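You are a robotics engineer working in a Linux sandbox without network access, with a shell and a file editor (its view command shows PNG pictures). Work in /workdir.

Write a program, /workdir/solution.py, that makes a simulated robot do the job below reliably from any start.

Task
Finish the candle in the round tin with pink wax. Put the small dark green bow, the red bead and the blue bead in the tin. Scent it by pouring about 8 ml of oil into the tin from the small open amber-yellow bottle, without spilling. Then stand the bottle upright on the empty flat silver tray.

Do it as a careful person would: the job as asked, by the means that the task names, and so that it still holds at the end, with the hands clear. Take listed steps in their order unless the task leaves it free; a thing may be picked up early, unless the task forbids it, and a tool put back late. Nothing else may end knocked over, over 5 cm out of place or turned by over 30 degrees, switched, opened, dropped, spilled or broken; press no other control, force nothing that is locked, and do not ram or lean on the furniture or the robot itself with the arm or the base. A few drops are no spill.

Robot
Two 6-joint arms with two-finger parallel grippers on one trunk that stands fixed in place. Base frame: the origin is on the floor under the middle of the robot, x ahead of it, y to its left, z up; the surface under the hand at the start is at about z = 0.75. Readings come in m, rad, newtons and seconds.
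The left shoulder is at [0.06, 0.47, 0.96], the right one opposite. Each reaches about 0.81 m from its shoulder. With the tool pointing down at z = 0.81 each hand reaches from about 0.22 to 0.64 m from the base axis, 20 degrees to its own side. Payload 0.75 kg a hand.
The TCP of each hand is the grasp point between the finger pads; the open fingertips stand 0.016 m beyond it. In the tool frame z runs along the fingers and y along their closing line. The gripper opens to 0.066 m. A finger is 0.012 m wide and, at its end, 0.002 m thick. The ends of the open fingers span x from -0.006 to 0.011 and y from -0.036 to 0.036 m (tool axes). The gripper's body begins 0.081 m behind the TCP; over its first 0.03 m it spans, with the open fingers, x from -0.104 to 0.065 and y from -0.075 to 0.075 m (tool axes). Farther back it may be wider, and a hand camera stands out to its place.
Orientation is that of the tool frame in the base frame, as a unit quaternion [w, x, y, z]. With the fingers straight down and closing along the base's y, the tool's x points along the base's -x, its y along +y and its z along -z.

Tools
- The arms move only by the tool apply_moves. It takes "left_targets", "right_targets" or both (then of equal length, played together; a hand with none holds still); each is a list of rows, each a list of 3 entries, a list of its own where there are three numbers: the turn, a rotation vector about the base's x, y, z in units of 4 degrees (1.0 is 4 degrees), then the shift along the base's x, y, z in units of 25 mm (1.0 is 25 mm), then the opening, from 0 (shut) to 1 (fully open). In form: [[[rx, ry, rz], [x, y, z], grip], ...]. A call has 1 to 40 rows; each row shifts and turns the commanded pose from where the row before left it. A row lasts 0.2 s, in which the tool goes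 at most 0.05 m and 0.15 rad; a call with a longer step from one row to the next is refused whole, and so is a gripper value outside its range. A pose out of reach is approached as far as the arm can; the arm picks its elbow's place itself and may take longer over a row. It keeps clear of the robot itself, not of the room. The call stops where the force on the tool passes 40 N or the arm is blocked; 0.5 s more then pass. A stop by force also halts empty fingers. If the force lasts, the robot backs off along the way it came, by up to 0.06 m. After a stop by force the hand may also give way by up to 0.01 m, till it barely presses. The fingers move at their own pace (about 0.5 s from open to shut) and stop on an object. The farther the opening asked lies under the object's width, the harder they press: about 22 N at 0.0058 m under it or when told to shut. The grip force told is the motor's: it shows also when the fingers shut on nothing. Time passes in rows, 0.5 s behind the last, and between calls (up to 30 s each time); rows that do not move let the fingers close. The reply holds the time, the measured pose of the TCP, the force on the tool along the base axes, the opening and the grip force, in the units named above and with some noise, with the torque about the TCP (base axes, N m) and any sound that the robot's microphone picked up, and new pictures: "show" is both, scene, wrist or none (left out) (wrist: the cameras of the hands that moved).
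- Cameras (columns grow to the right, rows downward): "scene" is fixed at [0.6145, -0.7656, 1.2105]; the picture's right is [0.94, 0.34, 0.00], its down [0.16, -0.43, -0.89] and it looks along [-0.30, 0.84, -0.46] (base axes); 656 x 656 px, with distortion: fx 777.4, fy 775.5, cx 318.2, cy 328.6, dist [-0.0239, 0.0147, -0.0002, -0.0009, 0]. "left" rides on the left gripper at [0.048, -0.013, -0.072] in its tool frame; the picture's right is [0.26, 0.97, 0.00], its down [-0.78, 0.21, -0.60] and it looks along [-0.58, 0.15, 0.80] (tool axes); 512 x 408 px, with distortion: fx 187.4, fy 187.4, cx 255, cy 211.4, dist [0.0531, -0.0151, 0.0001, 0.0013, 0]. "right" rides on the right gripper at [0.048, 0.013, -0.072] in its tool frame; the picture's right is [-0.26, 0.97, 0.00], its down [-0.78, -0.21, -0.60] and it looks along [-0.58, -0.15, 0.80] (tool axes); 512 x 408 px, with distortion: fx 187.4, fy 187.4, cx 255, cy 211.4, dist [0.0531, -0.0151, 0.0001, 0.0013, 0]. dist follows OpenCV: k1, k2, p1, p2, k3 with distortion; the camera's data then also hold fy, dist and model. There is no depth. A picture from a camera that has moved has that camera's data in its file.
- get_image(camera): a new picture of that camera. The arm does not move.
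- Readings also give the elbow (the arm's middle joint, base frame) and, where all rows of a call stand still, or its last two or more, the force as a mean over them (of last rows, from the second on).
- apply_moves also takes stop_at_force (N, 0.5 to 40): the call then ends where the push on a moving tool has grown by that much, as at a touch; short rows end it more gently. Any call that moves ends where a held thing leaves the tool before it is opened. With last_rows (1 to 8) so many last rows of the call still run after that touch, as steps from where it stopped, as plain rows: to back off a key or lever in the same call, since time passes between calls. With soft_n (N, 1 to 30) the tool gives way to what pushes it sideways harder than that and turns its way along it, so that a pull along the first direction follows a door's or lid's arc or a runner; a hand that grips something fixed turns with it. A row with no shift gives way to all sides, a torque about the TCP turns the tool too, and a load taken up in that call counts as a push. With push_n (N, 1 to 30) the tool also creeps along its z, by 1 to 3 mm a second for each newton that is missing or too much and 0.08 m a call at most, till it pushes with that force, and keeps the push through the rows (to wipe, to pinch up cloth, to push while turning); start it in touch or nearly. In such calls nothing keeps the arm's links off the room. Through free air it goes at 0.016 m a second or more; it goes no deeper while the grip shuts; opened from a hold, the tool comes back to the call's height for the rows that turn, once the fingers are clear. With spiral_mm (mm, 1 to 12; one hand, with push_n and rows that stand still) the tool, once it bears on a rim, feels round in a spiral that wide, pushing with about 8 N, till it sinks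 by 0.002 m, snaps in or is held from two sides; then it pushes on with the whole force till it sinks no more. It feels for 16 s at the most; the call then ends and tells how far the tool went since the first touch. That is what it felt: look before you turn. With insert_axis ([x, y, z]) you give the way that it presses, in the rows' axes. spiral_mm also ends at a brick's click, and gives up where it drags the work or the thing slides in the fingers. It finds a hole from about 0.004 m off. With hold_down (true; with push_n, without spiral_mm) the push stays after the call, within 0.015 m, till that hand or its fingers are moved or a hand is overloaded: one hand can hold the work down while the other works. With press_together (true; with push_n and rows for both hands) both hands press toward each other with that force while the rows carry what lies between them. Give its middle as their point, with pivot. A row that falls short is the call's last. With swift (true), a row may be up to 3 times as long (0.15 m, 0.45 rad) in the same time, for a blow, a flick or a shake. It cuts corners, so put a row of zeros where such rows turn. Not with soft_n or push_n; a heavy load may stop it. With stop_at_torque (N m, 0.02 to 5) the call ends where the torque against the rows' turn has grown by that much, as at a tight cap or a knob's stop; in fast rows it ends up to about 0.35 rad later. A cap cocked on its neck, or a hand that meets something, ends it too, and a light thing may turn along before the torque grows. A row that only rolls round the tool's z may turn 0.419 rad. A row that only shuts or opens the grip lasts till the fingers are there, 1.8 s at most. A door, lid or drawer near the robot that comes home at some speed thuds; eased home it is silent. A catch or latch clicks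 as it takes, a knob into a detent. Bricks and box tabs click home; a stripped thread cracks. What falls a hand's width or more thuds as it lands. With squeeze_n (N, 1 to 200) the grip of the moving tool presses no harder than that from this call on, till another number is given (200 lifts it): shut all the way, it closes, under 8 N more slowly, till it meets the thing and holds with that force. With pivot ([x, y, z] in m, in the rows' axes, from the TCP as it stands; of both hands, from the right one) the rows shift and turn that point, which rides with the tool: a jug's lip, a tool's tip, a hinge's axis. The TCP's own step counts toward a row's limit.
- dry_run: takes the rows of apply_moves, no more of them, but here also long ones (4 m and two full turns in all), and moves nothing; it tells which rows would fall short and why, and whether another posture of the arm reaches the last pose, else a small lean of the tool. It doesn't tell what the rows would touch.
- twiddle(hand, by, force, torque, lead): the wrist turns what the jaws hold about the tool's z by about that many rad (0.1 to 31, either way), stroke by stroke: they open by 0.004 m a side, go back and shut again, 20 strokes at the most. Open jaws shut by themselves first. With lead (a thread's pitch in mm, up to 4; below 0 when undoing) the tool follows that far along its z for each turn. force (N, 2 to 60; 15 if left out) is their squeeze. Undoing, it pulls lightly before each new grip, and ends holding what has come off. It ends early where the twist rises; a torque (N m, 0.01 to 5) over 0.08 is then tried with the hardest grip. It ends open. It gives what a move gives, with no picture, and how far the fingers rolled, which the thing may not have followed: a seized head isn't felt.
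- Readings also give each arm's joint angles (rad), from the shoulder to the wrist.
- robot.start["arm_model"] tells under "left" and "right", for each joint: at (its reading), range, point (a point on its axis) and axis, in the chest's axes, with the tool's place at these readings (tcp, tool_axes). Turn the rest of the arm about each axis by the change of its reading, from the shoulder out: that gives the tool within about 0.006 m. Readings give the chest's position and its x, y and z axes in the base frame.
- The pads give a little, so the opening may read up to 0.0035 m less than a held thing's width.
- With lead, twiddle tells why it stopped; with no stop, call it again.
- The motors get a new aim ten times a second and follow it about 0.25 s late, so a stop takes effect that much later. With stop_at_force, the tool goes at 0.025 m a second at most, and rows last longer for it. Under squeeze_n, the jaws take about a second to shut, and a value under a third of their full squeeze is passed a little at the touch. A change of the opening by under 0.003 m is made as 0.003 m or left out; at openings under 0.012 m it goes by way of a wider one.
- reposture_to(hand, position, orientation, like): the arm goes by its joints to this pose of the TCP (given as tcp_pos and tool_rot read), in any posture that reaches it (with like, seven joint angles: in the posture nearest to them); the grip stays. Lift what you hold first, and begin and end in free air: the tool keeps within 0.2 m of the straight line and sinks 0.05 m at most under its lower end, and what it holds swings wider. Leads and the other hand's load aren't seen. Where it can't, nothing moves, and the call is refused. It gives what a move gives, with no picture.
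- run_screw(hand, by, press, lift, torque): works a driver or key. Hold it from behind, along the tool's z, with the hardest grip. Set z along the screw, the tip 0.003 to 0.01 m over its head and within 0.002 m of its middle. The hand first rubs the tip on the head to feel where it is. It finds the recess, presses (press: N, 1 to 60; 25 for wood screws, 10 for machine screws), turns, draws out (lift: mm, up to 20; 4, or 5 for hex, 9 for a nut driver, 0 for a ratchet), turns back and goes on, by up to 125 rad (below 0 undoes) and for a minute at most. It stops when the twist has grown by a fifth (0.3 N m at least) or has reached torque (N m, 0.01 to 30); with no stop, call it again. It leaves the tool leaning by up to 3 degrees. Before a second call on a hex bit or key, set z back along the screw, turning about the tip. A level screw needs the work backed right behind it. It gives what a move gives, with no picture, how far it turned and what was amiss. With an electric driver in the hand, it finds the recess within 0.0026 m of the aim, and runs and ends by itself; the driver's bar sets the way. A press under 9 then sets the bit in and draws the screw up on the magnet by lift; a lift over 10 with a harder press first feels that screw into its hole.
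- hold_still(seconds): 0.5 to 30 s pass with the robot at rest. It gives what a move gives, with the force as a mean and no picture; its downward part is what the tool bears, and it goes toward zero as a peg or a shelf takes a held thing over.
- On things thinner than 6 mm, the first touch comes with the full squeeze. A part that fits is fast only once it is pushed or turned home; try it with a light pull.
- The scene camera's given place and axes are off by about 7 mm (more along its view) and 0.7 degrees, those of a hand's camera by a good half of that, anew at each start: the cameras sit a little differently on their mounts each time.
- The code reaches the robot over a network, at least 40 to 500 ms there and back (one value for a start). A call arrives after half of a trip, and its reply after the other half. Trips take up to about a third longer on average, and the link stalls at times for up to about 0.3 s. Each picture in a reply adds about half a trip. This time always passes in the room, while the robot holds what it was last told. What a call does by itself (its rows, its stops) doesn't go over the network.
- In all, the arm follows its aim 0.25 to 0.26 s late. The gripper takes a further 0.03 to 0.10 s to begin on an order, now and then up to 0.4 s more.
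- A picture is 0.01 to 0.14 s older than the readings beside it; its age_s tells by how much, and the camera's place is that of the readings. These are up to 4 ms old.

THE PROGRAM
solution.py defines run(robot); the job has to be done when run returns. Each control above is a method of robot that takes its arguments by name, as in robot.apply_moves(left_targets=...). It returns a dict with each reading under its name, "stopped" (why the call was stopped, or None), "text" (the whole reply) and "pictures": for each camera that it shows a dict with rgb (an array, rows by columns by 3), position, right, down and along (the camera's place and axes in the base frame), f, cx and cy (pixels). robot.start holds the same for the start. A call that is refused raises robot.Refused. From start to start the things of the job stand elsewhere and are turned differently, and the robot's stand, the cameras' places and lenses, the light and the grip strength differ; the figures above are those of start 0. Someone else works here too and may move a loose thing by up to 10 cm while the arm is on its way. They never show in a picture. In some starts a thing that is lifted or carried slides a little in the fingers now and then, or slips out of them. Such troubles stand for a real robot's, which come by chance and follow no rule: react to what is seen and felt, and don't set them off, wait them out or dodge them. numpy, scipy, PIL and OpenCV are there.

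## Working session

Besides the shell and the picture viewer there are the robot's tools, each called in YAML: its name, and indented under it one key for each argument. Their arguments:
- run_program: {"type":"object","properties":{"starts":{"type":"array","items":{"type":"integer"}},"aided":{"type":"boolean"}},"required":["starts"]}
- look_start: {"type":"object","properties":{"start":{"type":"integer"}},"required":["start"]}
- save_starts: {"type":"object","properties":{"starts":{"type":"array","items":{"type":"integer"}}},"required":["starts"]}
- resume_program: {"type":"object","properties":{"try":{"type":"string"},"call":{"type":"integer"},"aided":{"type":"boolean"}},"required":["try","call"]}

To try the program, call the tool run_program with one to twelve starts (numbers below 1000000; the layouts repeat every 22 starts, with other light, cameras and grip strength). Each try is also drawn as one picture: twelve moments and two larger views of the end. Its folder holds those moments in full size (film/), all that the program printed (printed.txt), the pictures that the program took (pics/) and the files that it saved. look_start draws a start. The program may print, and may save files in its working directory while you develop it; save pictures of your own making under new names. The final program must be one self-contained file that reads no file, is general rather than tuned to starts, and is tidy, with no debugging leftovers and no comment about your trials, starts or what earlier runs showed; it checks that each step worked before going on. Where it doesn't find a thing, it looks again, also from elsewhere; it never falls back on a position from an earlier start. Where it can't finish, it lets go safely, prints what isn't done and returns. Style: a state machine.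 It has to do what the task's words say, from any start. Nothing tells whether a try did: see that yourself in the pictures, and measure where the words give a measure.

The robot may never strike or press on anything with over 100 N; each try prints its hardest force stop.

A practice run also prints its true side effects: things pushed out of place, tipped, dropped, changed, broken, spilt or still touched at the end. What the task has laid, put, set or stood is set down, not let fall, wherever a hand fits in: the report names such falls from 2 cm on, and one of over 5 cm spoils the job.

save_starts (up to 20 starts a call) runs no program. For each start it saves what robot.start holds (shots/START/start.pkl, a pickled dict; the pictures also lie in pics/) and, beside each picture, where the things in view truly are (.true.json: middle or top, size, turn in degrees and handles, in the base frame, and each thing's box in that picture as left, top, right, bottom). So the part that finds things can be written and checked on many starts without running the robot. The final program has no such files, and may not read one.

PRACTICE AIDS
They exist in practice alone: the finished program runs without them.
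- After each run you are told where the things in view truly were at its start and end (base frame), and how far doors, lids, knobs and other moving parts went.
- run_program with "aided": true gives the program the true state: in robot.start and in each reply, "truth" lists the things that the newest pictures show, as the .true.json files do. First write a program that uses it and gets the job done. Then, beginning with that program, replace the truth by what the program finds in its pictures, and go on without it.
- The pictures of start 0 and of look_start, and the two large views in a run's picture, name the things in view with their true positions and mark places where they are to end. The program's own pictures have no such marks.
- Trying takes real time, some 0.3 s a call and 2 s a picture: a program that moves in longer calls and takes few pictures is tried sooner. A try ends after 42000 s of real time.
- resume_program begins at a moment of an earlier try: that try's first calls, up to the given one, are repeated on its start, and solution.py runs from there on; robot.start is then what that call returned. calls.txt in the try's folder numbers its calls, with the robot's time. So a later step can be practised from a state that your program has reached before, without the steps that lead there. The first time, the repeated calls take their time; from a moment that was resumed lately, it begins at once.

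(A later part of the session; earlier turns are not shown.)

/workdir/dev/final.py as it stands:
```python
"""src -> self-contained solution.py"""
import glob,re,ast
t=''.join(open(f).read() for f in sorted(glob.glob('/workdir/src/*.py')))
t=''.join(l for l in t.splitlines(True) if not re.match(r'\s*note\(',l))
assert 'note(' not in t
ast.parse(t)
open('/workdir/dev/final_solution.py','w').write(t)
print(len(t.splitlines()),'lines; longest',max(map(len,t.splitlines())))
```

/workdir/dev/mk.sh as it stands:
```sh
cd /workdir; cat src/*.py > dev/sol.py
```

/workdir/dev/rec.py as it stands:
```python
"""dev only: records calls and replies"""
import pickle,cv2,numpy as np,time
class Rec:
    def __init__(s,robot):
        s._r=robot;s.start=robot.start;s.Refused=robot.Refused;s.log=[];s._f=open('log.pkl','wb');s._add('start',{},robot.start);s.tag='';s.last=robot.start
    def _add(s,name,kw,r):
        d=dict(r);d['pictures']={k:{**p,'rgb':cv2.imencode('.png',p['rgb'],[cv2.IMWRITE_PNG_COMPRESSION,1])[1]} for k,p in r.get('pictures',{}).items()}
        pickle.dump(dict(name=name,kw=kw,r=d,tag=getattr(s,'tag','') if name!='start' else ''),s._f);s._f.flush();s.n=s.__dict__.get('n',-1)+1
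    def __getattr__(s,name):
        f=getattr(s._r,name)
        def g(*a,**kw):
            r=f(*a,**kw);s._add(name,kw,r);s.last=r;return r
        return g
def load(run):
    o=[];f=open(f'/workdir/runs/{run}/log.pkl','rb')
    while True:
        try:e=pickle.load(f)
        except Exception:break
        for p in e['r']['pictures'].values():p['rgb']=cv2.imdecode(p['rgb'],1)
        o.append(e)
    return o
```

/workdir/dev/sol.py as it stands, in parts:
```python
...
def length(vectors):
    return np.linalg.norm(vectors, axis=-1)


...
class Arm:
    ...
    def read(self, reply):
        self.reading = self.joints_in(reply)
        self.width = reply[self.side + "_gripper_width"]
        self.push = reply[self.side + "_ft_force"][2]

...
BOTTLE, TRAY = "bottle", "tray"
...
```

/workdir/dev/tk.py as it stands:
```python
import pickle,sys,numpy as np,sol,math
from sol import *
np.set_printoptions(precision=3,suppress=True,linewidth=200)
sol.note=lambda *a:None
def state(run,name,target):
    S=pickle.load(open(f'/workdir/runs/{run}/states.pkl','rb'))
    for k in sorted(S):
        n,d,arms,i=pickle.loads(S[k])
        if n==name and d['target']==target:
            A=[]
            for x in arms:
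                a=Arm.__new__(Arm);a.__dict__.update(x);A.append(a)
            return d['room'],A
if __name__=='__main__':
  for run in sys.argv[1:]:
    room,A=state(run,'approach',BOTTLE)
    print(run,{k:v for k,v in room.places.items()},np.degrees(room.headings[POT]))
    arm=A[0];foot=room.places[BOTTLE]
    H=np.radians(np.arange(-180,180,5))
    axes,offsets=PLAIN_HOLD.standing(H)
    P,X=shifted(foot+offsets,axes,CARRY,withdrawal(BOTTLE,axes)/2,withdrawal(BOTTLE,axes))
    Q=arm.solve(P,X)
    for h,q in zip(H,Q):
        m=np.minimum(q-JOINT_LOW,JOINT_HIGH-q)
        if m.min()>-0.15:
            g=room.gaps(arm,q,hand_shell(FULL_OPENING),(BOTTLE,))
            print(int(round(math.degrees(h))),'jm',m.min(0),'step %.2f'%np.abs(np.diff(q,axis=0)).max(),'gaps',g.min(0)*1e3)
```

```bash
cd /workdir/dev; cat > pt.py <<'P'
from tk import *
from rec import load
import glob
def tinmoves(run):
    L=load(run);last=None;out=[]
    for i,e in enumerate(L):
        for t in e['r'].get('truth') or []:
            if t['name']=='candle tin':
                c=np.array(t['centre'])
                if last is not None and length(c-last)>.0018:out.append((i,e['tag'],(c-last)*1e3))
                if last is None or length(c-last)>.0018:last=c
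    return L,out
for run in sys.argv[1:]:
    L,out=tinmoves(run);print(run,[(i,t,d[:2].round(0).tolist()) for i,t,d in out])
    for i,tag,d in out:
        if not tag.startswith('pour'):continue
        room,A=state(run,'pour',BOTTLE)
        for k in range(i-4,i+3):
            e=L[k];r=e['r']
            if e['name']!='apply_moves':print('  ',k,e['name']);continue
            arm=A[0] if 'right_targets' in e['kw'] else A[1]
            arm.read(r);p,R=arm.pose;T={t['name']:t for t in r.get('truth') or []}
            b=T.get('yellow fragrance oil bottle');n=T.get('candle tin')
            print('  ',k,len(e['kw'][arm.side+'_targets']),'tcp',p*1e3,'j6 %.2f'%arm.reading[5],'bottle',b and (b['centre'],b['tilt']),'tin',n and n['centre'])
P
python3 pt.py 040_start115 040_start124 040_start126 038_start103 038_start114 038_start110 038_start101 038_start97
```

```text
040_start115 [(152, 'pour:bottle', [4.0, 2.0])]
   148 get_image
   149 get_image
   150 1 tcp [ 572.23  -123.34   836.489] j6 1.75 bottle ([0.573, -0.128, 0.828], 1) tin [0.556, -0.107, 0.763]
   151 15 tcp [ 572.94  -124.369  834.939] j6 0.04 bottle ([0.578, -0.135, 0.831], 73) tin [0.556, -0.107, 0.763]
   152 12 tcp [ 573.673 -124.061  835.501] j6 -0.43 bottle ([0.581, -0.134, 0.834], 89) tin [0.56, -0.104, 0.763]
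   153 10 tcp [ 574.129 -124.046  836.268] j6 -0.43 bottle ([0.581, -0.134, 0.834], 89) tin [0.56, -0.104, 0.763]
   154 get_image
040_start124 []
040_start126 []
038_start103 []
038_start114 [(278, 'stand:bottle', [-1.0, 2.0])]
038_start110 [(66, 'drop:green bow', [-2.0, -1.0]), (181, 'pour:bottle', [1.0, 2.0])]
   177 get_image
   178 1 tcp [ 547.976 -223.84   839.385] j6 1.92 bottle ([0.547, -0.224, 0.827], 1) tin [0.536, -0.194, 0.763]
   179 17 tcp [ 546.973 -222.229  836.519] j6 -0.11 bottle ([0.547, -0.232, 0.832], 77) tin [0.536, -0.194, 0.763]
   180 15 tcp [ 546.692 -221.602  836.567] j6 -0.69 bottle ([0.55, -0.231, 0.835], 90) tin [0.536, -0.193, 0.763]
   181 10 tcp [ 546.692 -221.602  836.567] j6 -0.69 bottle ([0.55, -0.231, 0.835], 90) tin [0.536, -0.192, 0.763]
   182 get_image
   183 27 tcp [ 546.332 -223.901  837.818] j6 1.92 bottle ([0.547, -0.225, 0.824], 3) tin [0.535, -0.192, 0.763]
038_start101 []
038_start97 []
```

```bash
cd /workdir/dev; sh mk.sh; python3 final.py; cp final_solution.py ../solution.py; cp final_solution.py cand_041.py
```

```text
1514 lines; longest 139
```

run_program:
  starts: [127,128,129,130,131,132,133,134,135,136,137,138]

```text
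start 127: the program ran to its end; ended at 950 s after 496 calls; force stops 0; side effects: none; picture: runs/041_start127/film.png
truly, at the start (base frame, m): green resin bow middle [0.384, -0.289, 0.752], turned 176.0 degrees; candle tin middle [0.587, -0.189, 0.763], turned -11.0 degrees; red glass bead middle [0.317, -0.228, 0.757], turned -132.0 degrees; blue glass bead middle [0.574, -0.286, 0.757], turned -35.0 degrees; yellow fragrance oil bottle middle [0.568, -0.06, 0.783], turned 11.0 degrees; cooling tray middle [0.474, 0.094, 0.756], turned 88.0 degrees; yellow fragrance oil bottle cap middle [0.36, -0.09, 0.757], turned -90.0 degrees; hot plate dial middle [0.625, -0.021, 0.778], turned to 0.0 degrees (shut 0.0, open 243.0); steel stirring spoon middle [0.678, 0.011, 0.858], turned 28.0 degrees; white glass bead middle [0.48, -0.31, 0.757], turned -90.0 degrees; steel melting pot middle [0.669, 0.029, 0.85], turned -97.0 degrees; hot plate middle [0.71, 0.016, 0.785], turned -91.0 degrees; blue socket button middle [0.676, 0.242, 0.781], slid to -0.0 (shut 0.0, open 0.003); hot plate plug middle [0.712, 0.22, 0.791], turned -95.0 degrees
truly, at the end (base frame, m): candle tin middle [0.584, -0.189, 0.763], turned -13.0 degrees; red glass bead middle [0.578, -0.203, 0.76], turned 168.0 degrees; yellow fragrance oil bottle middle [0.568, -0.06, 0.783], turned 11.0 degrees; cooling tray middle [0.474, 0.094, 0.756], turned 88.0 degrees; white glass bead middle [0.48, -0.31, 0.757], turned -90.0 degrees; steel tweezers middle [0.668, -0.408, 0.754], turned 1.0 degrees; tweezers leaf middle [0.655, -0.399, 0.755], turned to -0.0 degrees (shut 6.0, open 0.0); yellow fragrance oil bottle cap middle [0.36, -0.09, 0.757], turned -90.0 degrees
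truly, parts that move: hot plate dial turns from 0 (shut) to 243 (open) degrees: 0 at the start, 0 to 0 on the way, 0 at the end; blue socket button slides from 0 (shut) to 3 (open) mm: -0 at the start, -0 to -0 on the way, -0 at the end; tweezers leaf turns from 6 (shut) to 0 (open) degrees: -0 at the start, -0 to -0 on the way, -0 at the end; yellow socket button slides from 0 (shut) to 3 (open) mm: -0 at the start, -0 to -0 on the way, -0 at the end; green socket button slides from 0 (shut) to 3 (open) mm: -0 at the start, -0 to -0 on the way, -0 at the end; red socket button slides from 0 (shut) to 3 (open) mm: -0 at the start, -0 to -0 on the way, -0 at the end; orange socket button slides from 0 (shut) to 3 (open) mm: -0 at the start, -0 to -0 on the way, -0 at the end; pink table drawer slides from 0 (shut) to 210 (open) mm: 0 at the start, 0 to 0 on the way, 0 at the end
nip: the green bow has moved
drop: the blue bead is not seen in the tin
survey: the blue bead is not seen
survey: the blue bead is not seen
survey: the blue bead is not seen
survey: the blue bead is not seen
survey: the blue bead is not seen
survey: the blue bead is not seen
survey: the blue bead is not seen
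survey: the blue bead is not seen
not done: the blue bead is not in the tin
not done: 0.0 ml of 8 ml of oil are poured
not done: the bottle does not stand on the tray

start 128: the program ran to its end; ended at 343 s after 208 calls; force stops 0; side effects: none; picture: runs/041_start128/film.png
truly, at the start (base frame, m): green resin bow middle [0.376, -0.289, 0.752], turned 40.0 degrees; candle tin middle [0.542, -0.12, 0.763], turned -38.0 degrees; red glass bead middle [0.254, -0.19, 0.757], turned 42.0 degrees; blue glass bead middle [0.402, -0.149, 0.757], turned -180.0 degrees; yellow fragrance oil bottle middle [0.442, 0.042, 0.783], turned 41.0 degrees; cooling tray middle [0.457, 0.197, 0.756], turned 56.0 degrees; white glass bead middle [0.48, -0.26, 0.757], turned -90.0 degrees; yellow fragrance oil bottle cap middle [0.36, -0.04, 0.757], turned -90.0 degrees; steel tweezers middle [0.668, -0.358, 0.754], turned 1.0 degrees; tweezers leaf middle [0.655, -0.349, 0.755], turned to -0.0 degrees (shut 6.0, open 0.0); hot plate dial middle [0.625, 0.029, 0.778], turned to 0.0 degrees (shut 0.0, open 243.0); pink glass bead middle [0.794, -0.383, 0.757], turned -50.0 degrees
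truly, at the end (base frame, m): candle tin middle [0.54, -0.119, 0.763], turned -43.0 degrees; red glass bead middle [0.538, -0.111, 0.761], turned -50.0 degrees; yellow fragrance oil bottle middle [0.461, 0.196, 0.787], turned 87.0 degrees; cooling tray middle [0.457, 0.197, 0.756], turned 56.0 degrees; white glass bead middle [0.48, -0.26, 0.757], turned -90.0 degrees; glue gun plug middle [0.613, 0.533, 0.757], turned -70.0 degrees; green socket button middle [0.685, 0.404, 0.781], slid to -0.0 (shut 0.0, open 0.003); glue gun cord middle [0.676, 0.423, 0.763]
truly, parts that move: tweezers leaf turns from 6 (shut) to 0 (open) degrees: -0 at the start, -0 to -0 on the way, -0 at the end; hot plate dial turns from 0 (shut) to 243 (open) degrees: 0 at the start, 0 to 0 on the way, 0 at the end; blue socket button slides from 0 (shut) to 3 (open) mm: -0 at the start, -0 to -0 on the way, -0 at the end; yellow socket button slides from 0 (shut) to 3 (open) mm: -0 at the start, -0 to -0 on the way, -0 at the end; green socket button slides from 0 (shut) to 3 (open) mm: -0 at the start, -0 to -0 on the way, -0 at the end
7.7 ml of 8 ml of oil are poured

start 129: the program ran to its end; ended at 370 s after 209 calls; force stops 0; side effects: none; picture: runs/041_start129/film.png
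truly, at the start (base frame, m): green resin bow middle [0.453, -0.216, 0.752], turned -25.0 degrees; candle tin middle [0.523, -0.135, 0.763], turned -20.0 degrees; red glass bead middle [0.384, -0.238, 0.757], turned -16.0 degrees; blue glass bead middle [0.612, -0.324, 0.757], turned -40.0 degrees; yellow fragrance oil bottle middle [0.494, -0.043, 0.783], turned 32.0 degrees; cooling tray middle [0.37, 0.274, 0.756], turned 125.0 degrees; white glass bead middle [0.48, -0.31, 0.757], turned -90.0 degrees; yellow fragrance oil bottle cap middle [0.36, -0.09, 0.757], turned -90.0 degrees; tweezers leaf middle [0.655, -0.4, 0.755], turned to -0.0 degrees (shut 6.0, open 0.0); steel tweezers middle [0.668, -0.408, 0.754], turned 1.0 degrees; hot plate dial middle [0.625, -0.021, 0.778], turned to 0.0 degrees (shut 0.0, open 243.0); steel stirring spoon middle [0.678, 0.011, 0.858], turned 28.0 degrees
truly, at the end (base frame, m): candle tin middle [0.523, -0.138, 0.763], turned -15.0 degrees; red glass bead middle [0.522, -0.131, 0.76], turned 39.0 degrees; blue glass bead middle [0.509, -0.137, 0.761], turned -76.0 degrees; yellow fragrance oil bottle middle [0.374, 0.279, 0.787], turned 105.0 degrees; cooling tray middle [0.37, 0.274, 0.756], turned 125.0 degrees; white glass bead middle [0.48, -0.31, 0.757], turned -90.0 degrees; glue gun plug middle [0.613, 0.482, 0.757], turned -70.0 degrees; kitchen scale tare button middle [0.539, 0.725, 0.769], slid to -0.0 (shut 0.0, open 0.002); steel tweezers middle [0.668, -0.408, 0.754], turned 1.0 degrees; tweezers leaf middle [0.655, -0.4, 0.755], turned to -0.0 degrees (shut 6.0, open 0.0); yellow fragrance oil bottle cap middle [0.36, -0.09, 0.757], turned -90.0 degrees; red socket button middle [0.69, 0.411, 0.781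], slid to -0.0 (shut 0.0, open 0.003)
truly, parts that move: tweezers leaf turns from 6 (shut) to 0 (open) degrees: -0 at the start, -0 to -0 on the way, -0 at the end; hot plate dial turns from 0 (shut) to 243 (open) degrees: 0 at the start, 0 to 0 on the way, 0 at the end; blue socket button slides from 0 (shut) to 3 (open) mm: -0 at the start, -0 to -0 on the way, -0 at the end; yellow socket button slides from 0 (shut) to 3 (open) mm: -0 at the start, -0 to -0 on the way, -0 at the end; red socket button slides from 0 (shut) to 3 (open) mm: -0 at the start, -0 to -0 on the way, -0 at the end; green socket button slides from 0 (shut) to 3 (open) mm: -0 at the start, -0 to -0 on the way, -0 at the end; kitchen scale tare button slides from 0 (shut) to 2 (open) mm: -0 at the start, -0 to -0 on the way, -0 at the end; orange socket button slides from 0 (shut) to 3 (open) mm: -0 at the start, -0 to -0 on the way, -0 at the end
8.1 ml of 8 ml of oil are poured

start 130: the program ran to its end; ended at 295 s after 178 calls; force stops 0; side effects: none; picture: runs/041_start130/film.png
truly, at the start (base frame, m): green resin bow middle [0.534, -0.217, 0.752], turned 160.0 degrees; candle tin middle [0.516, -0.06, 0.763], turned 149.0 degrees; red glass bead middle [0.342, -0.239, 0.757], turned 46.0 degrees; blue glass bead middle [0.602, -0.198, 0.757], turned 117.0 degrees; yellow fragrance oil bottle middle [0.526, 0.041, 0.783], turned -99.0 degrees; cooling tray middle [0.473, 0.316, 0.756], turned 42.0 degrees; yellow fragrance oil bottle cap middle [0.41, -0.04, 0.757], turned -90.0 degrees; white glass bead middle [0.53, -0.26, 0.757], turned -90.0 degrees; hot plate dial middle [0.675, 0.029, 0.778], turned to 0.0 degrees (shut 0.0, open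 243.0); steel stirring spoon middle [0.728, 0.061, 0.858], turned 28.0 degrees; steel melting pot middle [0.719, 0.079, 0.85], turned -97.0 degrees
truly, at the end (base frame, m): candle tin middle [0.516, -0.061, 0.763], turned 147.0 degrees; red glass bead middle [0.516, -0.05, 0.761], turned 154.0 degrees; blue glass bead middle [0.504, -0.057, 0.761], turned 60.0 degrees; yellow fragrance oil bottle middle [0.475, 0.321, 0.787], turned -13.0 degrees; cooling tray middle [0.473, 0.316, 0.756], turned 42.0 degrees; white glass bead middle [0.53, -0.26, 0.757], turned -90.0 degrees
truly, parts that move: hot plate dial turns from 0 (shut) to 243 (open) degrees: 0 at the start, 0 to 0 on the way, 0 at the end; blue socket button slides from 0 (shut) to 3 (open) mm: -0 at the start, -0 to -0 on the way, -0 at the end; yellow socket button slides from 0 (shut) to 3 (open) mm: -0 at the start, -0 to -0 on the way, -0 at the end; green socket button slides from 0 (shut) to 3 (open) mm: -0 at the start, -0 to -0 on the way, -0 at the end; tweezers leaf turns from 6 (shut) to 0 (open) degrees: -0 at the start, -0 to -0 on the way, -0 at the end; red socket button slides from 0 (shut) to 3 (open) mm: -0 at the start, -0 to -0 on the way, -0 at the end; orange socket button slides from 0 (shut) to 3 (open) mm: -0 at the start, -0 to -0 on the way, -0 at the end
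7.9 ml of 8 ml of oil are poured

start 131: the program ran to its end; ended at 404 s after 259 calls; force stops 0; side effects: none; picture: runs/041_start131/film.png
truly, at the start (base frame, m): green resin bow middle [0.34, -0.2, 0.752], turned 115.0 degrees; candle tin middle [0.496, -0.1, 0.763], turned -43.0 degrees; red glass bead middle [0.419, -0.003, 0.757], turned 165.0 degrees; blue glass bead middle [0.571, -0.247, 0.757], turned -138.0 degrees; yellow fragrance oil bottle middle [0.552, -0.021, 0.783], turned 36.0 degrees; cooling tray middle [0.327, 0.209, 0.756], turned 15.0 degrees; yellow fragrance oil bottle cap middle [0.36, -0.04, 0.757], turned -90.0 degrees; white glass bead middle [0.48, -0.26, 0.757], turned -90.0 degrees; hot plate dial middle [0.625, 0.029, 0.778], turned to 0.0 degrees (shut 0.0, open 243.0); steel stirring spoon middle [0.678, 0.061, 0.858], turned 28.0 degrees; steel melting pot middle [0.669, 0.079, 0.85], turned -97.0 degrees; tweezers leaf middle [0.655, -0.35, 0.755], turned to -0.0 degrees (shut 6.0, open 0.0); steel tweezers middle [0.668, -0.358, 0.754], turned 1.0 degrees; hot plate middle [0.71, 0.066, 0.785], turned -91.0 degrees; blue socket button middle [0.676, 0.292, 0.781], slid to -0.0 (shut 0.0, open 0.003); hot plate plug middle [0.712, 0.27, 0.791], turned -95.0 degrees
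truly, at the end (base frame, m): green resin bow middle [0.482, -0.12, 0.756], turned -52.0 degrees; candle tin middle [0.488, -0.112, 0.763], turned -46.0 degrees; red glass bead middle [0.49, -0.105, 0.761], turned -169.0 degrees; blue glass bead middle [0.502, -0.116, 0.76], turned -148.0 degrees; yellow fragrance oil bottle middle [0.344, 0.149, 0.787], turned 117.0 degrees; cooling tray middle [0.327, 0.209, 0.756], turned 15.0 degrees; white glass bead middle [0.48, -0.26, 0.757], turned -90.0 degrees; glue gun plug middle [0.613, 0.532, 0.757], turned -70.0 degrees; steel tweezers middle [0.668, -0.358, 0.754], turned 1.0 degrees; tweezers leaf middle [0.655, -0.35, 0.755], turned to -0.0 degrees (shut 6.0, open 0.0)
truly, parts that move: hot plate dial turns from 0 (shut) to 243 (open) degrees: 0 at the start, 0 to 0 on the way, 0 at the end; tweezers leaf turns from 6 (shut) to 0 (open) degrees: -0 at the start, -0 to -0 on the way, -0 at the end; blue socket button slides from 0 (shut) to 3 (open) mm: -0 at the start, -0 to -0 on the way, -0 at the end; yellow socket button slides from 0 (shut) to 3 (open) mm: -0 at the start, -0 to -0 on the way, -0 at the end; green socket button slides from 0 (shut) to 3 (open) mm: -0 at the start, -0 to -0 on the way, -0 at the end; red socket button slides from 0 (shut) to 3 (open) mm: -0 at the start, -0 to -0 on the way, -0 at the end
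7.6 ml of 8 ml of oil are poured

start 132: the program ran to its end; ended at 303 s after 215 calls; force stops 0; side effects: none; picture: runs/041_start132/film.png
truly, at the start (base frame, m): green resin bow middle [0.487, -0.269, 0.752], turned -42.0 degrees; candle tin middle [0.537, -0.193, 0.763], turned 66.0 degrees; red glass bead middle [0.297, -0.093, 0.757], turned 19.0 degrees; blue glass bead middle [0.529, -0.322, 0.757], turned 5.0 degrees; yellow fragrance oil bottle middle [0.405, -0.031, 0.783], turned -56.0 degrees; cooling tray middle [0.412, 0.181, 0.756], turned 101.0 degrees; white glass bead middle [0.48, -0.31, 0.757], turned -90.0 degrees; yellow fragrance oil bottle cap middle [0.36, -0.09, 0.757], turned -90.0 degrees; tweezers leaf middle [0.655, -0.4, 0.755], turned to -0.0 degrees (shut 6.0, open 0.0); steel tweezers middle [0.668, -0.408, 0.754], turned 1.0 degrees; hot plate dial middle [0.625, -0.021, 0.778], turned to 0.0 degrees (shut 0.0, open 243.0)
truly, at the end (base frame, m): green resin bow middle [0.528, -0.198, 0.756], turned -35.0 degrees; candle tin middle [0.536, -0.189, 0.763], turned 60.0 degrees; red glass bead middle [0.545, -0.184, 0.761], turned -88.0 degrees; blue glass bead middle [0.53, -0.177, 0.761], turned 81.0 degrees; yellow fragrance oil bottle middle [0.346, 0.148, 0.787], turned -85.0 degrees; cooling tray middle [0.412, 0.181, 0.756], turned 101.0 degrees; white glass bead middle [0.48, -0.31, 0.757], turned -90.0 degrees; steel tweezers middle [0.668, -0.408, 0.754], turned 1.0 degrees; tweezers leaf middle [0.655, -0.4, 0.755], turned to -0.0 degrees (shut 6.0, open 0.0); yellow fragrance oil bottle cap middle [0.36, -0.09, 0.757], turned -90.0 degrees
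truly, parts that move: tweezers leaf turns from 6 (shut) to 0 (open) degrees: -0 at the start, -0 to -0 on the way, -0 at the end; hot plate dial turns from 0 (shut) to 243 (open) degrees: 0 at the start, 0 to 0 on the way, 0 at the end; yellow socket button slides from 0 (shut) to 3 (open) mm: -0 at the start, -0 to -0 on the way, -0 at the end; green socket button slides from 0 (shut) to 3 (open) mm: -0 at the start, -0 to -0 on the way, -0 at the end; red socket button slides from 0 (shut) to 3 (open) mm: -0 at the start, -0 to -0 on the way, -0 at the end; orange socket button slides from 0 (shut) to 3 (open) mm: -0 at the start, -0 to -0 on the way, -0 at the end; blue socket button slides from 0 (shut) to 3 (open) mm: -0 at the start, -0 to -0 on the way, -0 at the end; pink table drawer slides from 0 (shut) to 210 (open) mm: 0 at the start, 0 to 0 on the way, 0 at the end
8.4 ml of 8 ml of oil are poured

start 133: the program ran to its end; ended at 332 s after 204 calls; force stops 0; side effects: none; picture: runs/041_start133/film.png
truly, at the start (base frame, m): green resin bow middle [0.308, -0.226, 0.752], turned -97.0 degrees; candle tin middle [0.439, -0.115, 0.763], turned -49.0 degrees; red glass bead middle [0.271, -0.083, 0.757], turned -59.0 degrees; blue glass bead middle [0.535, -0.297, 0.757], turned -37.0 degrees; yellow fragrance oil bottle middle [0.479, -0.001, 0.783], turned -95.0 degrees; cooling tray middle [0.344, 0.247, 0.756], turned 39.0 degrees; yellow fragrance oil bottle cap middle [0.36, -0.04, 0.757], turned -90.0 degrees; hot plate dial middle [0.625, 0.029, 0.778], turned to 0.0 degrees (shut 0.0, open 243.0); steel stirring spoon middle [0.678, 0.061, 0.858], turned 28.0 degrees; white glass bead middle [0.48, -0.26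, 0.757], turned -90.0 degrees; steel melting pot middle [0.669, 0.079, 0.85], turned -97.0 degrees; hot plate middle [0.71, 0.066, 0.785], turned -91.0 degrees
truly, at the end (base frame, m): candle tin middle [0.437, -0.116, 0.763], turned -57.0 degrees; red glass bead middle [0.449, -0.118, 0.761], turned -9.0 degrees; blue glass bead middle [0.437, -0.105, 0.761], turned 178.0 degrees; yellow fragrance oil bottle middle [0.347, 0.25, 0.787], turned 169.0 degrees; cooling tray middle [0.344, 0.247, 0.756], turned 39.0 degrees; white glass bead middle [0.48, -0.26, 0.757], turned -90.0 degrees; glue gun plug middle [0.613, 0.532, 0.757], turned -70.0 degrees; green socket button middle [0.685, 0.404, 0.781], slid to -0.0 (shut 0.0, open 0.003); steel tweezers middle [0.668, -0.358, 0.754], turned 1.0 degrees; glue gun cord middle [0.676, 0.423, 0.763]; red socket button middle [0.69, 0.461, 0.781], slid to -0.0 (shut 0.0, open 0.003); tweezers leaf middle [0.655, -0.35, 0.755], turned to -0.0 degrees (shut 6.0, open 0.0)
truly, parts that move: hot plate dial turns from 0 (shut) to 243 (open) degrees: 0 at the start, 0 to 0 on the way, 0 at the end; tweezers leaf turns from 6 (shut) to 0 (open) degrees: -0 at the start, -0 to -0 on the way, -0 at the end; blue socket button slides from 0 (shut) to 3 (open) mm: -0 at the start, -0 to -0 on the way, -0 at the end; red socket button slides from 0 (shut) to 3 (open) mm: -0 at the start, -0 to -0 on the way, -0 at the end; yellow socket button slides from 0 (shut) to 3 (open) mm: -0 at the start, -0 to -0 on the way, -0 at the end; green socket button slides from 0 (shut) to 3 (open) mm: -0 at the start, -0 to -0 on the way, -0 at the end
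8.2 ml of 8 ml of oil are poured

start 134: the program ran to its end; ended at 281 s after 181 calls; force stops 0; side effects: none; picture: runs/041_start134/film.png
truly, at the start (base frame, m): green resin bow middle [0.414, -0.301, 0.752], turned 44.0 degrees; candle tin middle [0.548, -0.047, 0.763], turned 115.0 degrees; red glass bead middle [0.336, -0.193, 0.757], turned 175.0 degrees; blue glass bead middle [0.415, -0.23, 0.757], turned -61.0 degrees; yellow fragrance oil bottle middle [0.482, 0.035, 0.783], turned 92.0 degrees; cooling tray middle [0.411, 0.208, 0.756], turned 174.0 degrees; yellow fragrance oil bottle cap middle [0.36, -0.04, 0.757], turned -90.0 degrees; white glass bead middle [0.48, -0.26, 0.757], turned -90.0 degrees; hot plate dial middle [0.625, 0.029, 0.778], turned to 0.0 degrees (shut 0.0, open 243.0); steel stirring spoon middle [0.678, 0.061, 0.858], turned 28.0 degrees; tweezers leaf middle [0.655, -0.35, 0.755], turned to -0.0 degrees (shut 6.0, open 0.0); steel tweezers middle [0.668, -0.358, 0.754], turned 1.0 degrees; steel melting pot middle [0.669, 0.079, 0.85], turned -97.0 degrees; hot plate middle [0.71, 0.066, 0.785], turned -91.0 degrees; blue socket button middle [0.676, 0.292, 0.781], slid to -0.0 (shut 0.0, open 0.003)
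truly, at the end (base frame, m): candle tin middle [0.545, -0.047, 0.763], turned 115.0 degrees; red glass bead middle [0.534, -0.049, 0.76], turned 136.0 degrees; blue glass bead middle [0.541, -0.038, 0.761], turned -59.0 degrees; yellow fragrance oil bottle middle [0.404, 0.139, 0.787], turned 113.0 degrees; cooling tray middle [0.411, 0.208, 0.756], turned 174.0 degrees; white glass bead middle [0.48, -0.26, 0.757], turned -90.0 degrees
truly, parts that move: hot plate dial turns from 0 (shut) to 243 (open) degrees: 0 at the start, 0 to 0 on the way, 0 at the end; tweezers leaf turns from 6 (shut) to 0 (open) degrees: -0 at the start, -0 to -0 on the way, -0 at the end; blue socket button slides from 0 (shut) to 3 (open) mm: -0 at the start, -0 to -0 on the way, -0 at the end; yellow socket button slides from 0 (shut) to 3 (open) mm: -0 at the start, -0 to -0 on the way, -0 at the end; green socket button slides from 0 (shut) to 3 (open) mm: -0 at the start, -0 to -0 on the way, -0 at the end
7.4 ml of 8 ml of oil are poured

start 135: the program ran to its end; ended at 332 s after 170 calls; force stops 0; side effects: none; picture: runs/041_start135/film.png
truly, at the start (base frame, m): green resin bow middle [0.568, -0.156, 0.752], turned 160.0 degrees; candle tin middle [0.452, -0.055, 0.763], turned 167.0 degrees; red glass bead middle [0.285, -0.091, 0.757], turned 46.0 degrees; blue glass bead middle [0.606, -0.232, 0.757], turned 146.0 degrees; yellow fragrance oil bottle middle [0.569, 0.026, 0.783], turned -3.0 degrees; cooling tray middle [0.408, 0.227, 0.756], turned 154.0 degrees; yellow fragrance oil bottle cap middle [0.36, -0.04, 0.757], turned -90.0 degrees; hot plate dial middle [0.625, 0.029, 0.778], turned to 0.0 degrees (shut 0.0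, open 243.0); white glass bead middle [0.48, -0.26, 0.757], turned -90.0 degrees; steel stirring spoon middle [0.678, 0.061, 0.858], turned 28.0 degrees; steel melting pot middle [0.669, 0.079, 0.85], turned -97.0 degrees; hot plate middle [0.71, 0.066, 0.785], turned -91.0 degrees; blue socket button middle [0.676, 0.292, 0.781], slid to -0.0 (shut 0.0, open 0.003); hot plate plug middle [0.712, 0.27, 0.791], turned -95.0 degrees
truly, at the end (base frame, m): green resin bow middle [0.459, -0.064, 0.756], turned -165.0 degrees; candle tin middle [0.453, -0.054, 0.763], turned 165.0 degrees; red glass bead middle [0.45, -0.039, 0.761], turned 112.0 degrees; blue glass bead middle [0.444, -0.06, 0.76], turned -62.0 degrees; yellow fragrance oil bottle middle [0.378, 0.167, 0.787], turned 16.0 degrees; cooling tray middle [0.408, 0.227, 0.756], turned 154.0 degrees; white glass bead middle [0.48, -0.26, 0.757], turned -90.0 degrees; glue gun plug middle [0.613, 0.532, 0.757], turned -70.0 degrees; steel tweezers middle [0.668, -0.358, 0.754], turned 1.0 degrees; tweezers leaf middle [0.655, -0.35, 0.755], turned to -0.0 degrees (shut 6.0, open 0.0)
truly, parts that move: hot plate dial turns from 0 (shut) to 243 (open) degrees: 0 at the start, 0 to 0 on the way, 0 at the end; blue socket button slides from 0 (shut) to 3 (open) mm: -0 at the start, -0 to -0 on the way, -0 at the end; tweezers leaf turns from 6 (shut) to 0 (open) degrees: -0 at the start, -0 to -0 on the way, -0 at the end; yellow socket button slides from 0 (shut) to 3 (open) mm: -0 at the start, -0 to -0 on the way, -0 at the end; green socket button slides from 0 (shut) to 3 (open) mm: -0 at the start, -0 to -0 on the way, -0 at the end
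7.4 ml of 8 ml of oil are poured

start 136: the program ran to its end; ended at 286 s after 172 calls; force stops 0; side effects: none; picture: runs/041_start136/film.png
truly, at the start (base frame, m): green resin bow middle [0.447, -0.082, 0.752], turned 16.0 degrees; candle tin middle [0.546, -0.047, 0.763], turned 22.0 degrees; red glass bead middle [0.305, -0.153, 0.757], turned -64.0 degrees; blue glass bead middle [0.455, -0.299, 0.757], turned -159.0 degrees; yellow fragrance oil bottle middle [0.568, 0.037, 0.783], turned 78.0 degrees; cooling tray middle [0.298, 0.219, 0.756], turned 6.0 degrees; white glass bead middle [0.48, -0.26, 0.757], turned -90.0 degrees; yellow fragrance oil bottle cap middle [0.36, -0.04, 0.757], turned -90.0 degrees; tweezers leaf middle [0.655, -0.349, 0.755], turned to -0.0 degrees (shut 6.0, open 0.0); steel tweezers middle [0.668, -0.358, 0.754], turned 1.0 degrees; hot plate dial middle [0.625, 0.029, 0.778], turned to 0.0 degrees (shut 0.0, open 243.0); steel stirring spoon middle [0.678, 0.061, 0.858], turned 28.0 degrees
truly, at the end (base frame, m): green resin bow middle [0.558, -0.053, 0.756], turned 35.0 degrees; candle tin middle [0.547, -0.048, 0.763], turned 26.0 degrees; red glass bead middle [0.536, -0.048, 0.761], turned -79.0 degrees; blue glass bead middle [0.549, -0.033, 0.761], turned -101.0 degrees; yellow fragrance oil bottle middle [0.307, 0.154, 0.787], turned 134.0 degrees; cooling tray middle [0.298, 0.219, 0.756], turned 6.0 degrees; white glass bead middle [0.48, -0.26, 0.757], turned -90.0 degrees; steel tweezers middle [0.668, -0.358, 0.754], turned 1.0 degrees; tweezers leaf middle [0.655, -0.349, 0.755], turned to -0.0 degrees (shut 6.0, open 0.0)
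truly, parts that move: tweezers leaf turns from 6 (shut) to 0 (open) degrees: -0 at the start, -0 to -0 on the way, -0 at the end; hot plate dial turns from 0 (shut) to 243 (open) degrees: 0 at the start, 0 to 0 on the way, 0 at the end; blue socket button slides from 0 (shut) to 3 (open) mm: -0 at the start, -0 to -0 on the way, -0 at the end; yellow socket button slides from 0 (shut) to 3 (open) mm: -0 at the start, -0 to -0 on the way, -0 at the end; green socket button slides from 0 (shut) to 3 (open) mm: -0 at the start, -0 to -0 on the way, -0 at the end; red socket button slides from 0 (shut) to 3 (open) mm: -0 at the start, -0 to -0 on the way, -0 at the end; pink table drawer slides from 0 (shut) to 210 (open) mm: 0 at the start, 0 to 0 on the way, 0 at the end
7.4 ml of 8 ml of oil are poured

start 137: the program ran to its end; ended at 358 s after 198 calls; force stops 0; side effects: none; picture: runs/041_start137/film.png
truly, at the start (base frame, m): green resin bow middle [0.361, -0.268, 0.752], turned 87.0 degrees; candle tin middle [0.556, -0.106, 0.763], turned -174.0 degrees; red glass bead middle [0.356, -0.132, 0.757], turned 132.0 degrees; blue glass bead middle [0.493, -0.222, 0.757], turned 57.0 degrees; yellow fragrance oil bottle middle [0.572, -0.011, 0.783], turned 4.0 degrees; cooling tray middle [0.349, 0.225, 0.756], turned -46.0 degrees; yellow fragrance oil bottle cap middle [0.36, -0.09, 0.757], turned -90.0 degrees; white glass bead middle [0.48, -0.31, 0.757], turned -90.0 degrees; hot plate dial middle [0.625, -0.021, 0.778], turned to 0.0 degrees (shut 0.0, open 243.0); steel stirring spoon middle [0.678, 0.011, 0.858], turned 28.0 degrees; steel melting pot middle [0.669, 0.029, 0.85], turned -97.0 degrees; hot plate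 middle [0.71, 0.016, 0.785], turned -91.0 degrees; blue socket button middle [0.676, 0.242, 0.781], slid to -0.0 (shut 0.0, open 0.003); hot plate plug middle [0.712, 0.22, 0.791], turned -95.0 degrees; tweezers leaf middle [0.655, -0.4, 0.755], turned to -0.0 degrees (shut 6.0, open 0.0); steel tweezers middle [0.668, -0.408, 0.754], turned 1.0 degrees
truly, at the end (base frame, m): green resin bow middle [0.545, -0.096, 0.756], turned 53.0 degrees; candle tin middle [0.553, -0.105, 0.763], turned -180.0 degrees; red glass bead middle [0.561, -0.108, 0.761], turned 40.0 degrees; blue glass bead middle [0.548, -0.112, 0.761], turned 158.0 degrees; yellow fragrance oil bottle middle [0.303, 0.179, 0.787], turned 75.0 degrees; cooling tray middle [0.349, 0.225, 0.756], turned -46.0 degrees; white glass bead middle [0.48, -0.31, 0.757], turned -90.0 degrees; glue gun plug middle [0.613, 0.482, 0.757], turned -70.0 degrees; kitchen scale tare button middle [0.539, 0.725, 0.769], slid to -0.0 (shut 0.0, open 0.002); steel tweezers middle [0.668, -0.408, 0.754], turned 1.0 degrees; tweezers leaf middle [0.655, -0.4, 0.755], turned to -0.0 degrees (shut 6.0, open 0.0); yellow fragrance oil bottle cap middle [0.36, -0.09, 0.757], turned -90.0 degrees
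truly, parts that move: hot plate dial turns from 0 (shut) to 243 (open) degrees: 0 at the start, 0 to 0 on the way, 0 at the end; blue socket button slides from 0 (shut) to 3 (open) mm: -0 at the start, -0 to -0 on the way, -0 at the end; tweezers leaf turns from 6 (shut) to 0 (open) degrees: -0 at the start, -0 to -0 on the way, -0 at the end; orange socket button slides from 0 (shut) to 3 (open) mm: -0 at the start, -0 to -0 on the way, -0 at the end; yellow socket button slides from 0 (shut) to 3 (open) mm: -0 at the start, -0 to -0 on the way, -0 at the end; green socket button slides from 0 (shut) to 3 (open) mm: -0 at the start, -0 to -0 on the way, -0 at the end; red socket button slides from 0 (shut) to 3 (open) mm: -0 at the start, -0 to -0 on the way, -0 at the end; kitchen scale tare button slides from 0 (shut) to 2 (open) mm: -0 at the start, -0 to -0 on the way, -0 at the end
7.4 ml of 8 ml of oil are poured

start 138: the program ran to its end; ended at 284 s after 179 calls; force stops 0; side effects: none; picture: runs/041_start138/film.png
truly, at the start (base frame, m): green resin bow middle [0.411, -0.176, 0.752], turned -172.0 degrees; candle tin middle [0.365, -0.1, 0.763], turned -33.0 degrees; red glass bead middle [0.254, -0.218, 0.757], turned -68.0 degrees; blue glass bead middle [0.525, -0.046, 0.757], turned -84.0 degrees; yellow fragrance oil bottle middle [0.383, 0.077, 0.783], turned -18.0 degrees; cooling tray middle [0.358, 0.286, 0.756], turned -3.0 degrees; yellow fragrance oil bottle cap middle [0.31, 0.01, 0.757], turned -90.0 degrees; white glass bead middle [0.43, -0.21, 0.757], turned -90.0 degrees; hot plate dial middle [0.575, 0.079, 0.778], turned to 0.0 degrees (shut 0.0, open 243.0); steel stirring spoon middle [0.628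, 0.111, 0.858], turned 28.0 degrees; steel melting pot middle [0.619, 0.129, 0.85], turned -97.0 degrees; hot plate middle [0.66, 0.116, 0.785], turned -91.0 degrees; tweezers leaf middle [0.605, -0.299, 0.755], turned to -0.0 degrees (shut 6.0, open 0.0); steel tweezers middle [0.618, -0.308, 0.754], turned 1.0 degrees; blue socket button middle [0.626, 0.342, 0.781], slid to -0.0 (shut 0.0, open 0.003); hot plate plug middle [0.662, 0.32, 0.791], turned -95.0 degrees
truly, at the end (base frame, m): candle tin middle [0.367, -0.096, 0.763], turned -31.0 degrees; red glass bead middle [0.38, -0.102, 0.761], turned -97.0 degrees; blue glass bead middle [0.36, -0.106, 0.761], turned -70.0 degrees; yellow fragrance oil bottle middle [0.358, 0.29, 0.787], turned 65.0 degrees; cooling tray middle [0.358, 0.286, 0.756], turned -3.0 degrees; white glass bead middle [0.43, -0.21, 0.757], turned -90.0 degrees; glue gun plug middle [0.563, 0.583, 0.757], turned -70.0 degrees; yellow socket button middle [0.631, 0.399, 0.781], slid to -0.0 (shut 0.0, open 0.003); green socket button middle [0.635, 0.454, 0.781], slid to -0.0 (shut 0.0, open 0.003); glue gun cord middle [0.626, 0.473, 0.763]; blue socket button middle [0.626, 0.342, 0.781], slid to -0.0 (shut 0.0, open 0.003); red socket button middle [0.64, 0.511, 0.781], slid to -0.0 (shut 0.0, open 0.003); orange socket button middle [0.644, 0.567, 0.781], slid to -0.0 (shut 0.0, open 0.003); power strip middle [0.654, 0.458, 0.765], turned -95.0 degrees; hot plate plug middle [0.662, 0.32, 0.791], turned -95.0 degrees
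truly, parts that move: hot plate dial turns from 0 (shut) to 243 (open) degrees: 0 at the start, 0 to 0 on the way, 0 at the end; tweezers leaf turns from 6 (shut) to 0 (open) degrees: -0 at the start, -0 to -0 on the way, -0 at the end; blue socket button slides from 0 (shut) to 3 (open) mm: -0 at the start, -0 to -0 on the way, -0 at the end; yellow socket button slides from 0 (shut) to 3 (open) mm: -0 at the start, -0 to -0 on the way, -0 at the end; green socket button slides from 0 (shut) to 3 (open) mm: -0 at the start, -0 to -0 on the way, -0 at the end; red socket button slides from 0 (shut) to 3 (open) mm: -0 at the start, -0 to -0 on the way, -0 at the end; orange socket button slides from 0 (shut) to 3 (open) mm: -0 at the start, -0 to -0 on the way, -0 at the end
7.7 ml of 8 ml of oil are poured
```

```bash
cd /workdir; cmp solution.py dev/cand_041.py && echo "solution is cand_041"; ls runs/041_start127/pics | grep png | sed 's/.png//g' | tr '\n' ' ' | cut -c1-1400; echo; echo; ls runs/041_start128/pics | grep png | sed 's/.png//g' | tr '\n' ' '; echo; echo; ls runs/041_start131/pics | grep png | sed 's/.png//g' | tr '\n' ' '
```

```text
solution is cand_041
000_left 000_right 000_scene 004_left 006_left 009_left 011_left 014_left 016_left 019_left 021_left 025_right 028_right 030_right 033_right 035_right 038_right 040_right 043_right 046_right 048_right 051_scene 052_scene 054_right 057_right 058_scene 065_left 068_left 070_left 073_left 075_left 078_left 080_left 083_left 087_right 089_right 091_right 094_right 096_right 098_right 101_right 103_right 106_right 108_right 110_scene 111_scene 113_right 116_right 119_right 124_scene 126_right 134_right 135_scene 137_right 140_right 142_right 148_scene 150_right 163_right 164_scene 166_right 170_right 172_right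 178_scene 180_right 191_right 198_left 200_left 202_left 204_left 206_left 208_left 211_left 213_left 216_right 219_right 221_right 223_right 225_right 227_right 229_right 232_right 234_right 236_right 238_scene 242_left 244_left 246_left 249_left 251_left 253_left 255_left 257_left 261_right 263_right 265_right 267_right 269_right 271_right 274_right 276_right 278_right 280_right 282_scene 286_left 288_left 290_left 292_left 294_left 297_left 299_left 301_left 304_right 306_right 309_right 311_right 313_right 315_right 317_right 319_right 321_right 323_right 326_scene 330_left 332_left 334_left 336_left 338_left 340_left 343_left 345_left 348_right 350_right 352_right 354_right 356_right 359_right 361_right 363_right 365_right 367_right 369_scene 373_left 375_left 377_left 37


000_left 000_right 000_scene 004_left 006_left 009_left 011_left 014_left 016_left 019_left 021_left 026_right 029_right 031_right 034_right 036_right 039_right 041_right 044_right 047_right 049_right 052_scene 053_scene 055_right 059_right 063_right 069_scene 071_right 082_right 083_scene 086_right 089_right 091_right 099_scene 101_right 110_right 111_scene 113_right 118_right 121_right 126_scene 128_right 139_right 140_scene 142_right 144_right 151_right 158_right 159_scene 161_right 162_right 164_right 165_right 166_right 176_right 177_right 178_right 186_right 187_right 188_right 195_right 196_right 205_scene 210_left 213_left 215_left 222_left 223_scene 225_left 226_scene 233_left 236_left 237_scene 

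000_left 000_right 000_scene 004_left 006_left 008_left 011_left 013_left 016_left 019_left 021_left 025_right 028_right 030_right 033_right 035_right 038_right 040_right 043_right 046_right 048_right 051_scene 052_scene 055_right 058_right 062_right 068_scene 070_right 083_right 087_left 089_left 092_left 094_left 096_left 099_left 101_left 104_left 108_right 110_right 112_right 114_right 117_right 119_right 121_right 124_right 126_right 128_right 131_scene 132_scene 134_right 136_right 141_right 151_scene 153_right 161_right 162_scene 164_right 169_right 174_right 183_scene 185_right 192_right 193_scene 195_right 198_right 201_right 207_scene 209_right 223_right 224_scene 226_right 231_right 234_right 237_right 238_scene 240_right 241_right 243_right 244_right 252_right 253_right 254_right 255_right 263_right 264_right 265_right 272_right 273_right 276_right 277_scene 284_right 287_right 288_scene 
```

View /workdir/runs/041_start127/film.png

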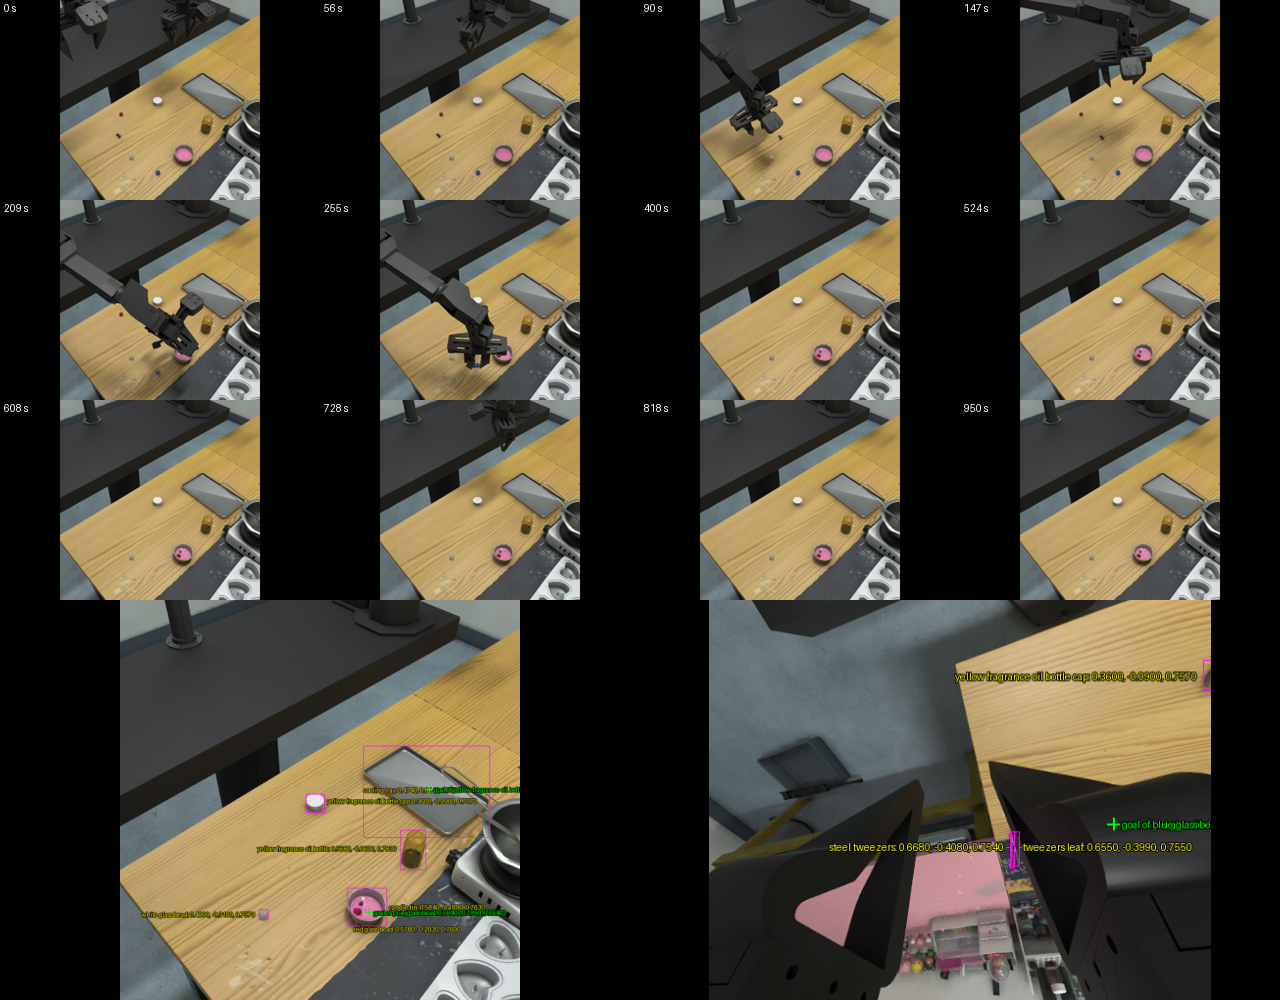

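```bash
cd /workdir; cmp solution.py dev/cand_041.py && echo same; wc -l solution.py; ls -d */ | head -50; cat dev/sheet.py
```

```text
same
1514 solution.py
dev/
pics/
runs/
shots/
src/
start0/
viz/
import sys,os
from PIL import Image,ImageDraw
fs=sys.argv[1:];n=4;w,h=400,385
W=Image.new('RGB',(w*n,h*((len(fs)+n-1)//n)))
for i,a in enumerate(fs):
    run,p=a.split(':');im=Image.open(f'/workdir/runs/{run}/pics/{p}.png').convert('RGB')
    im=im.crop((130,70,400,330)).resize((w,h),Image.LANCZOS) if 'scene' not in p else im.resize((w,h))
    ImageDraw.Draw(im).text((4,4),a,fill=(0,255,255));W.paste(im,(w*(i%n),h*(i//n)))
W.save('/workdir/viz/sheet.png')
```

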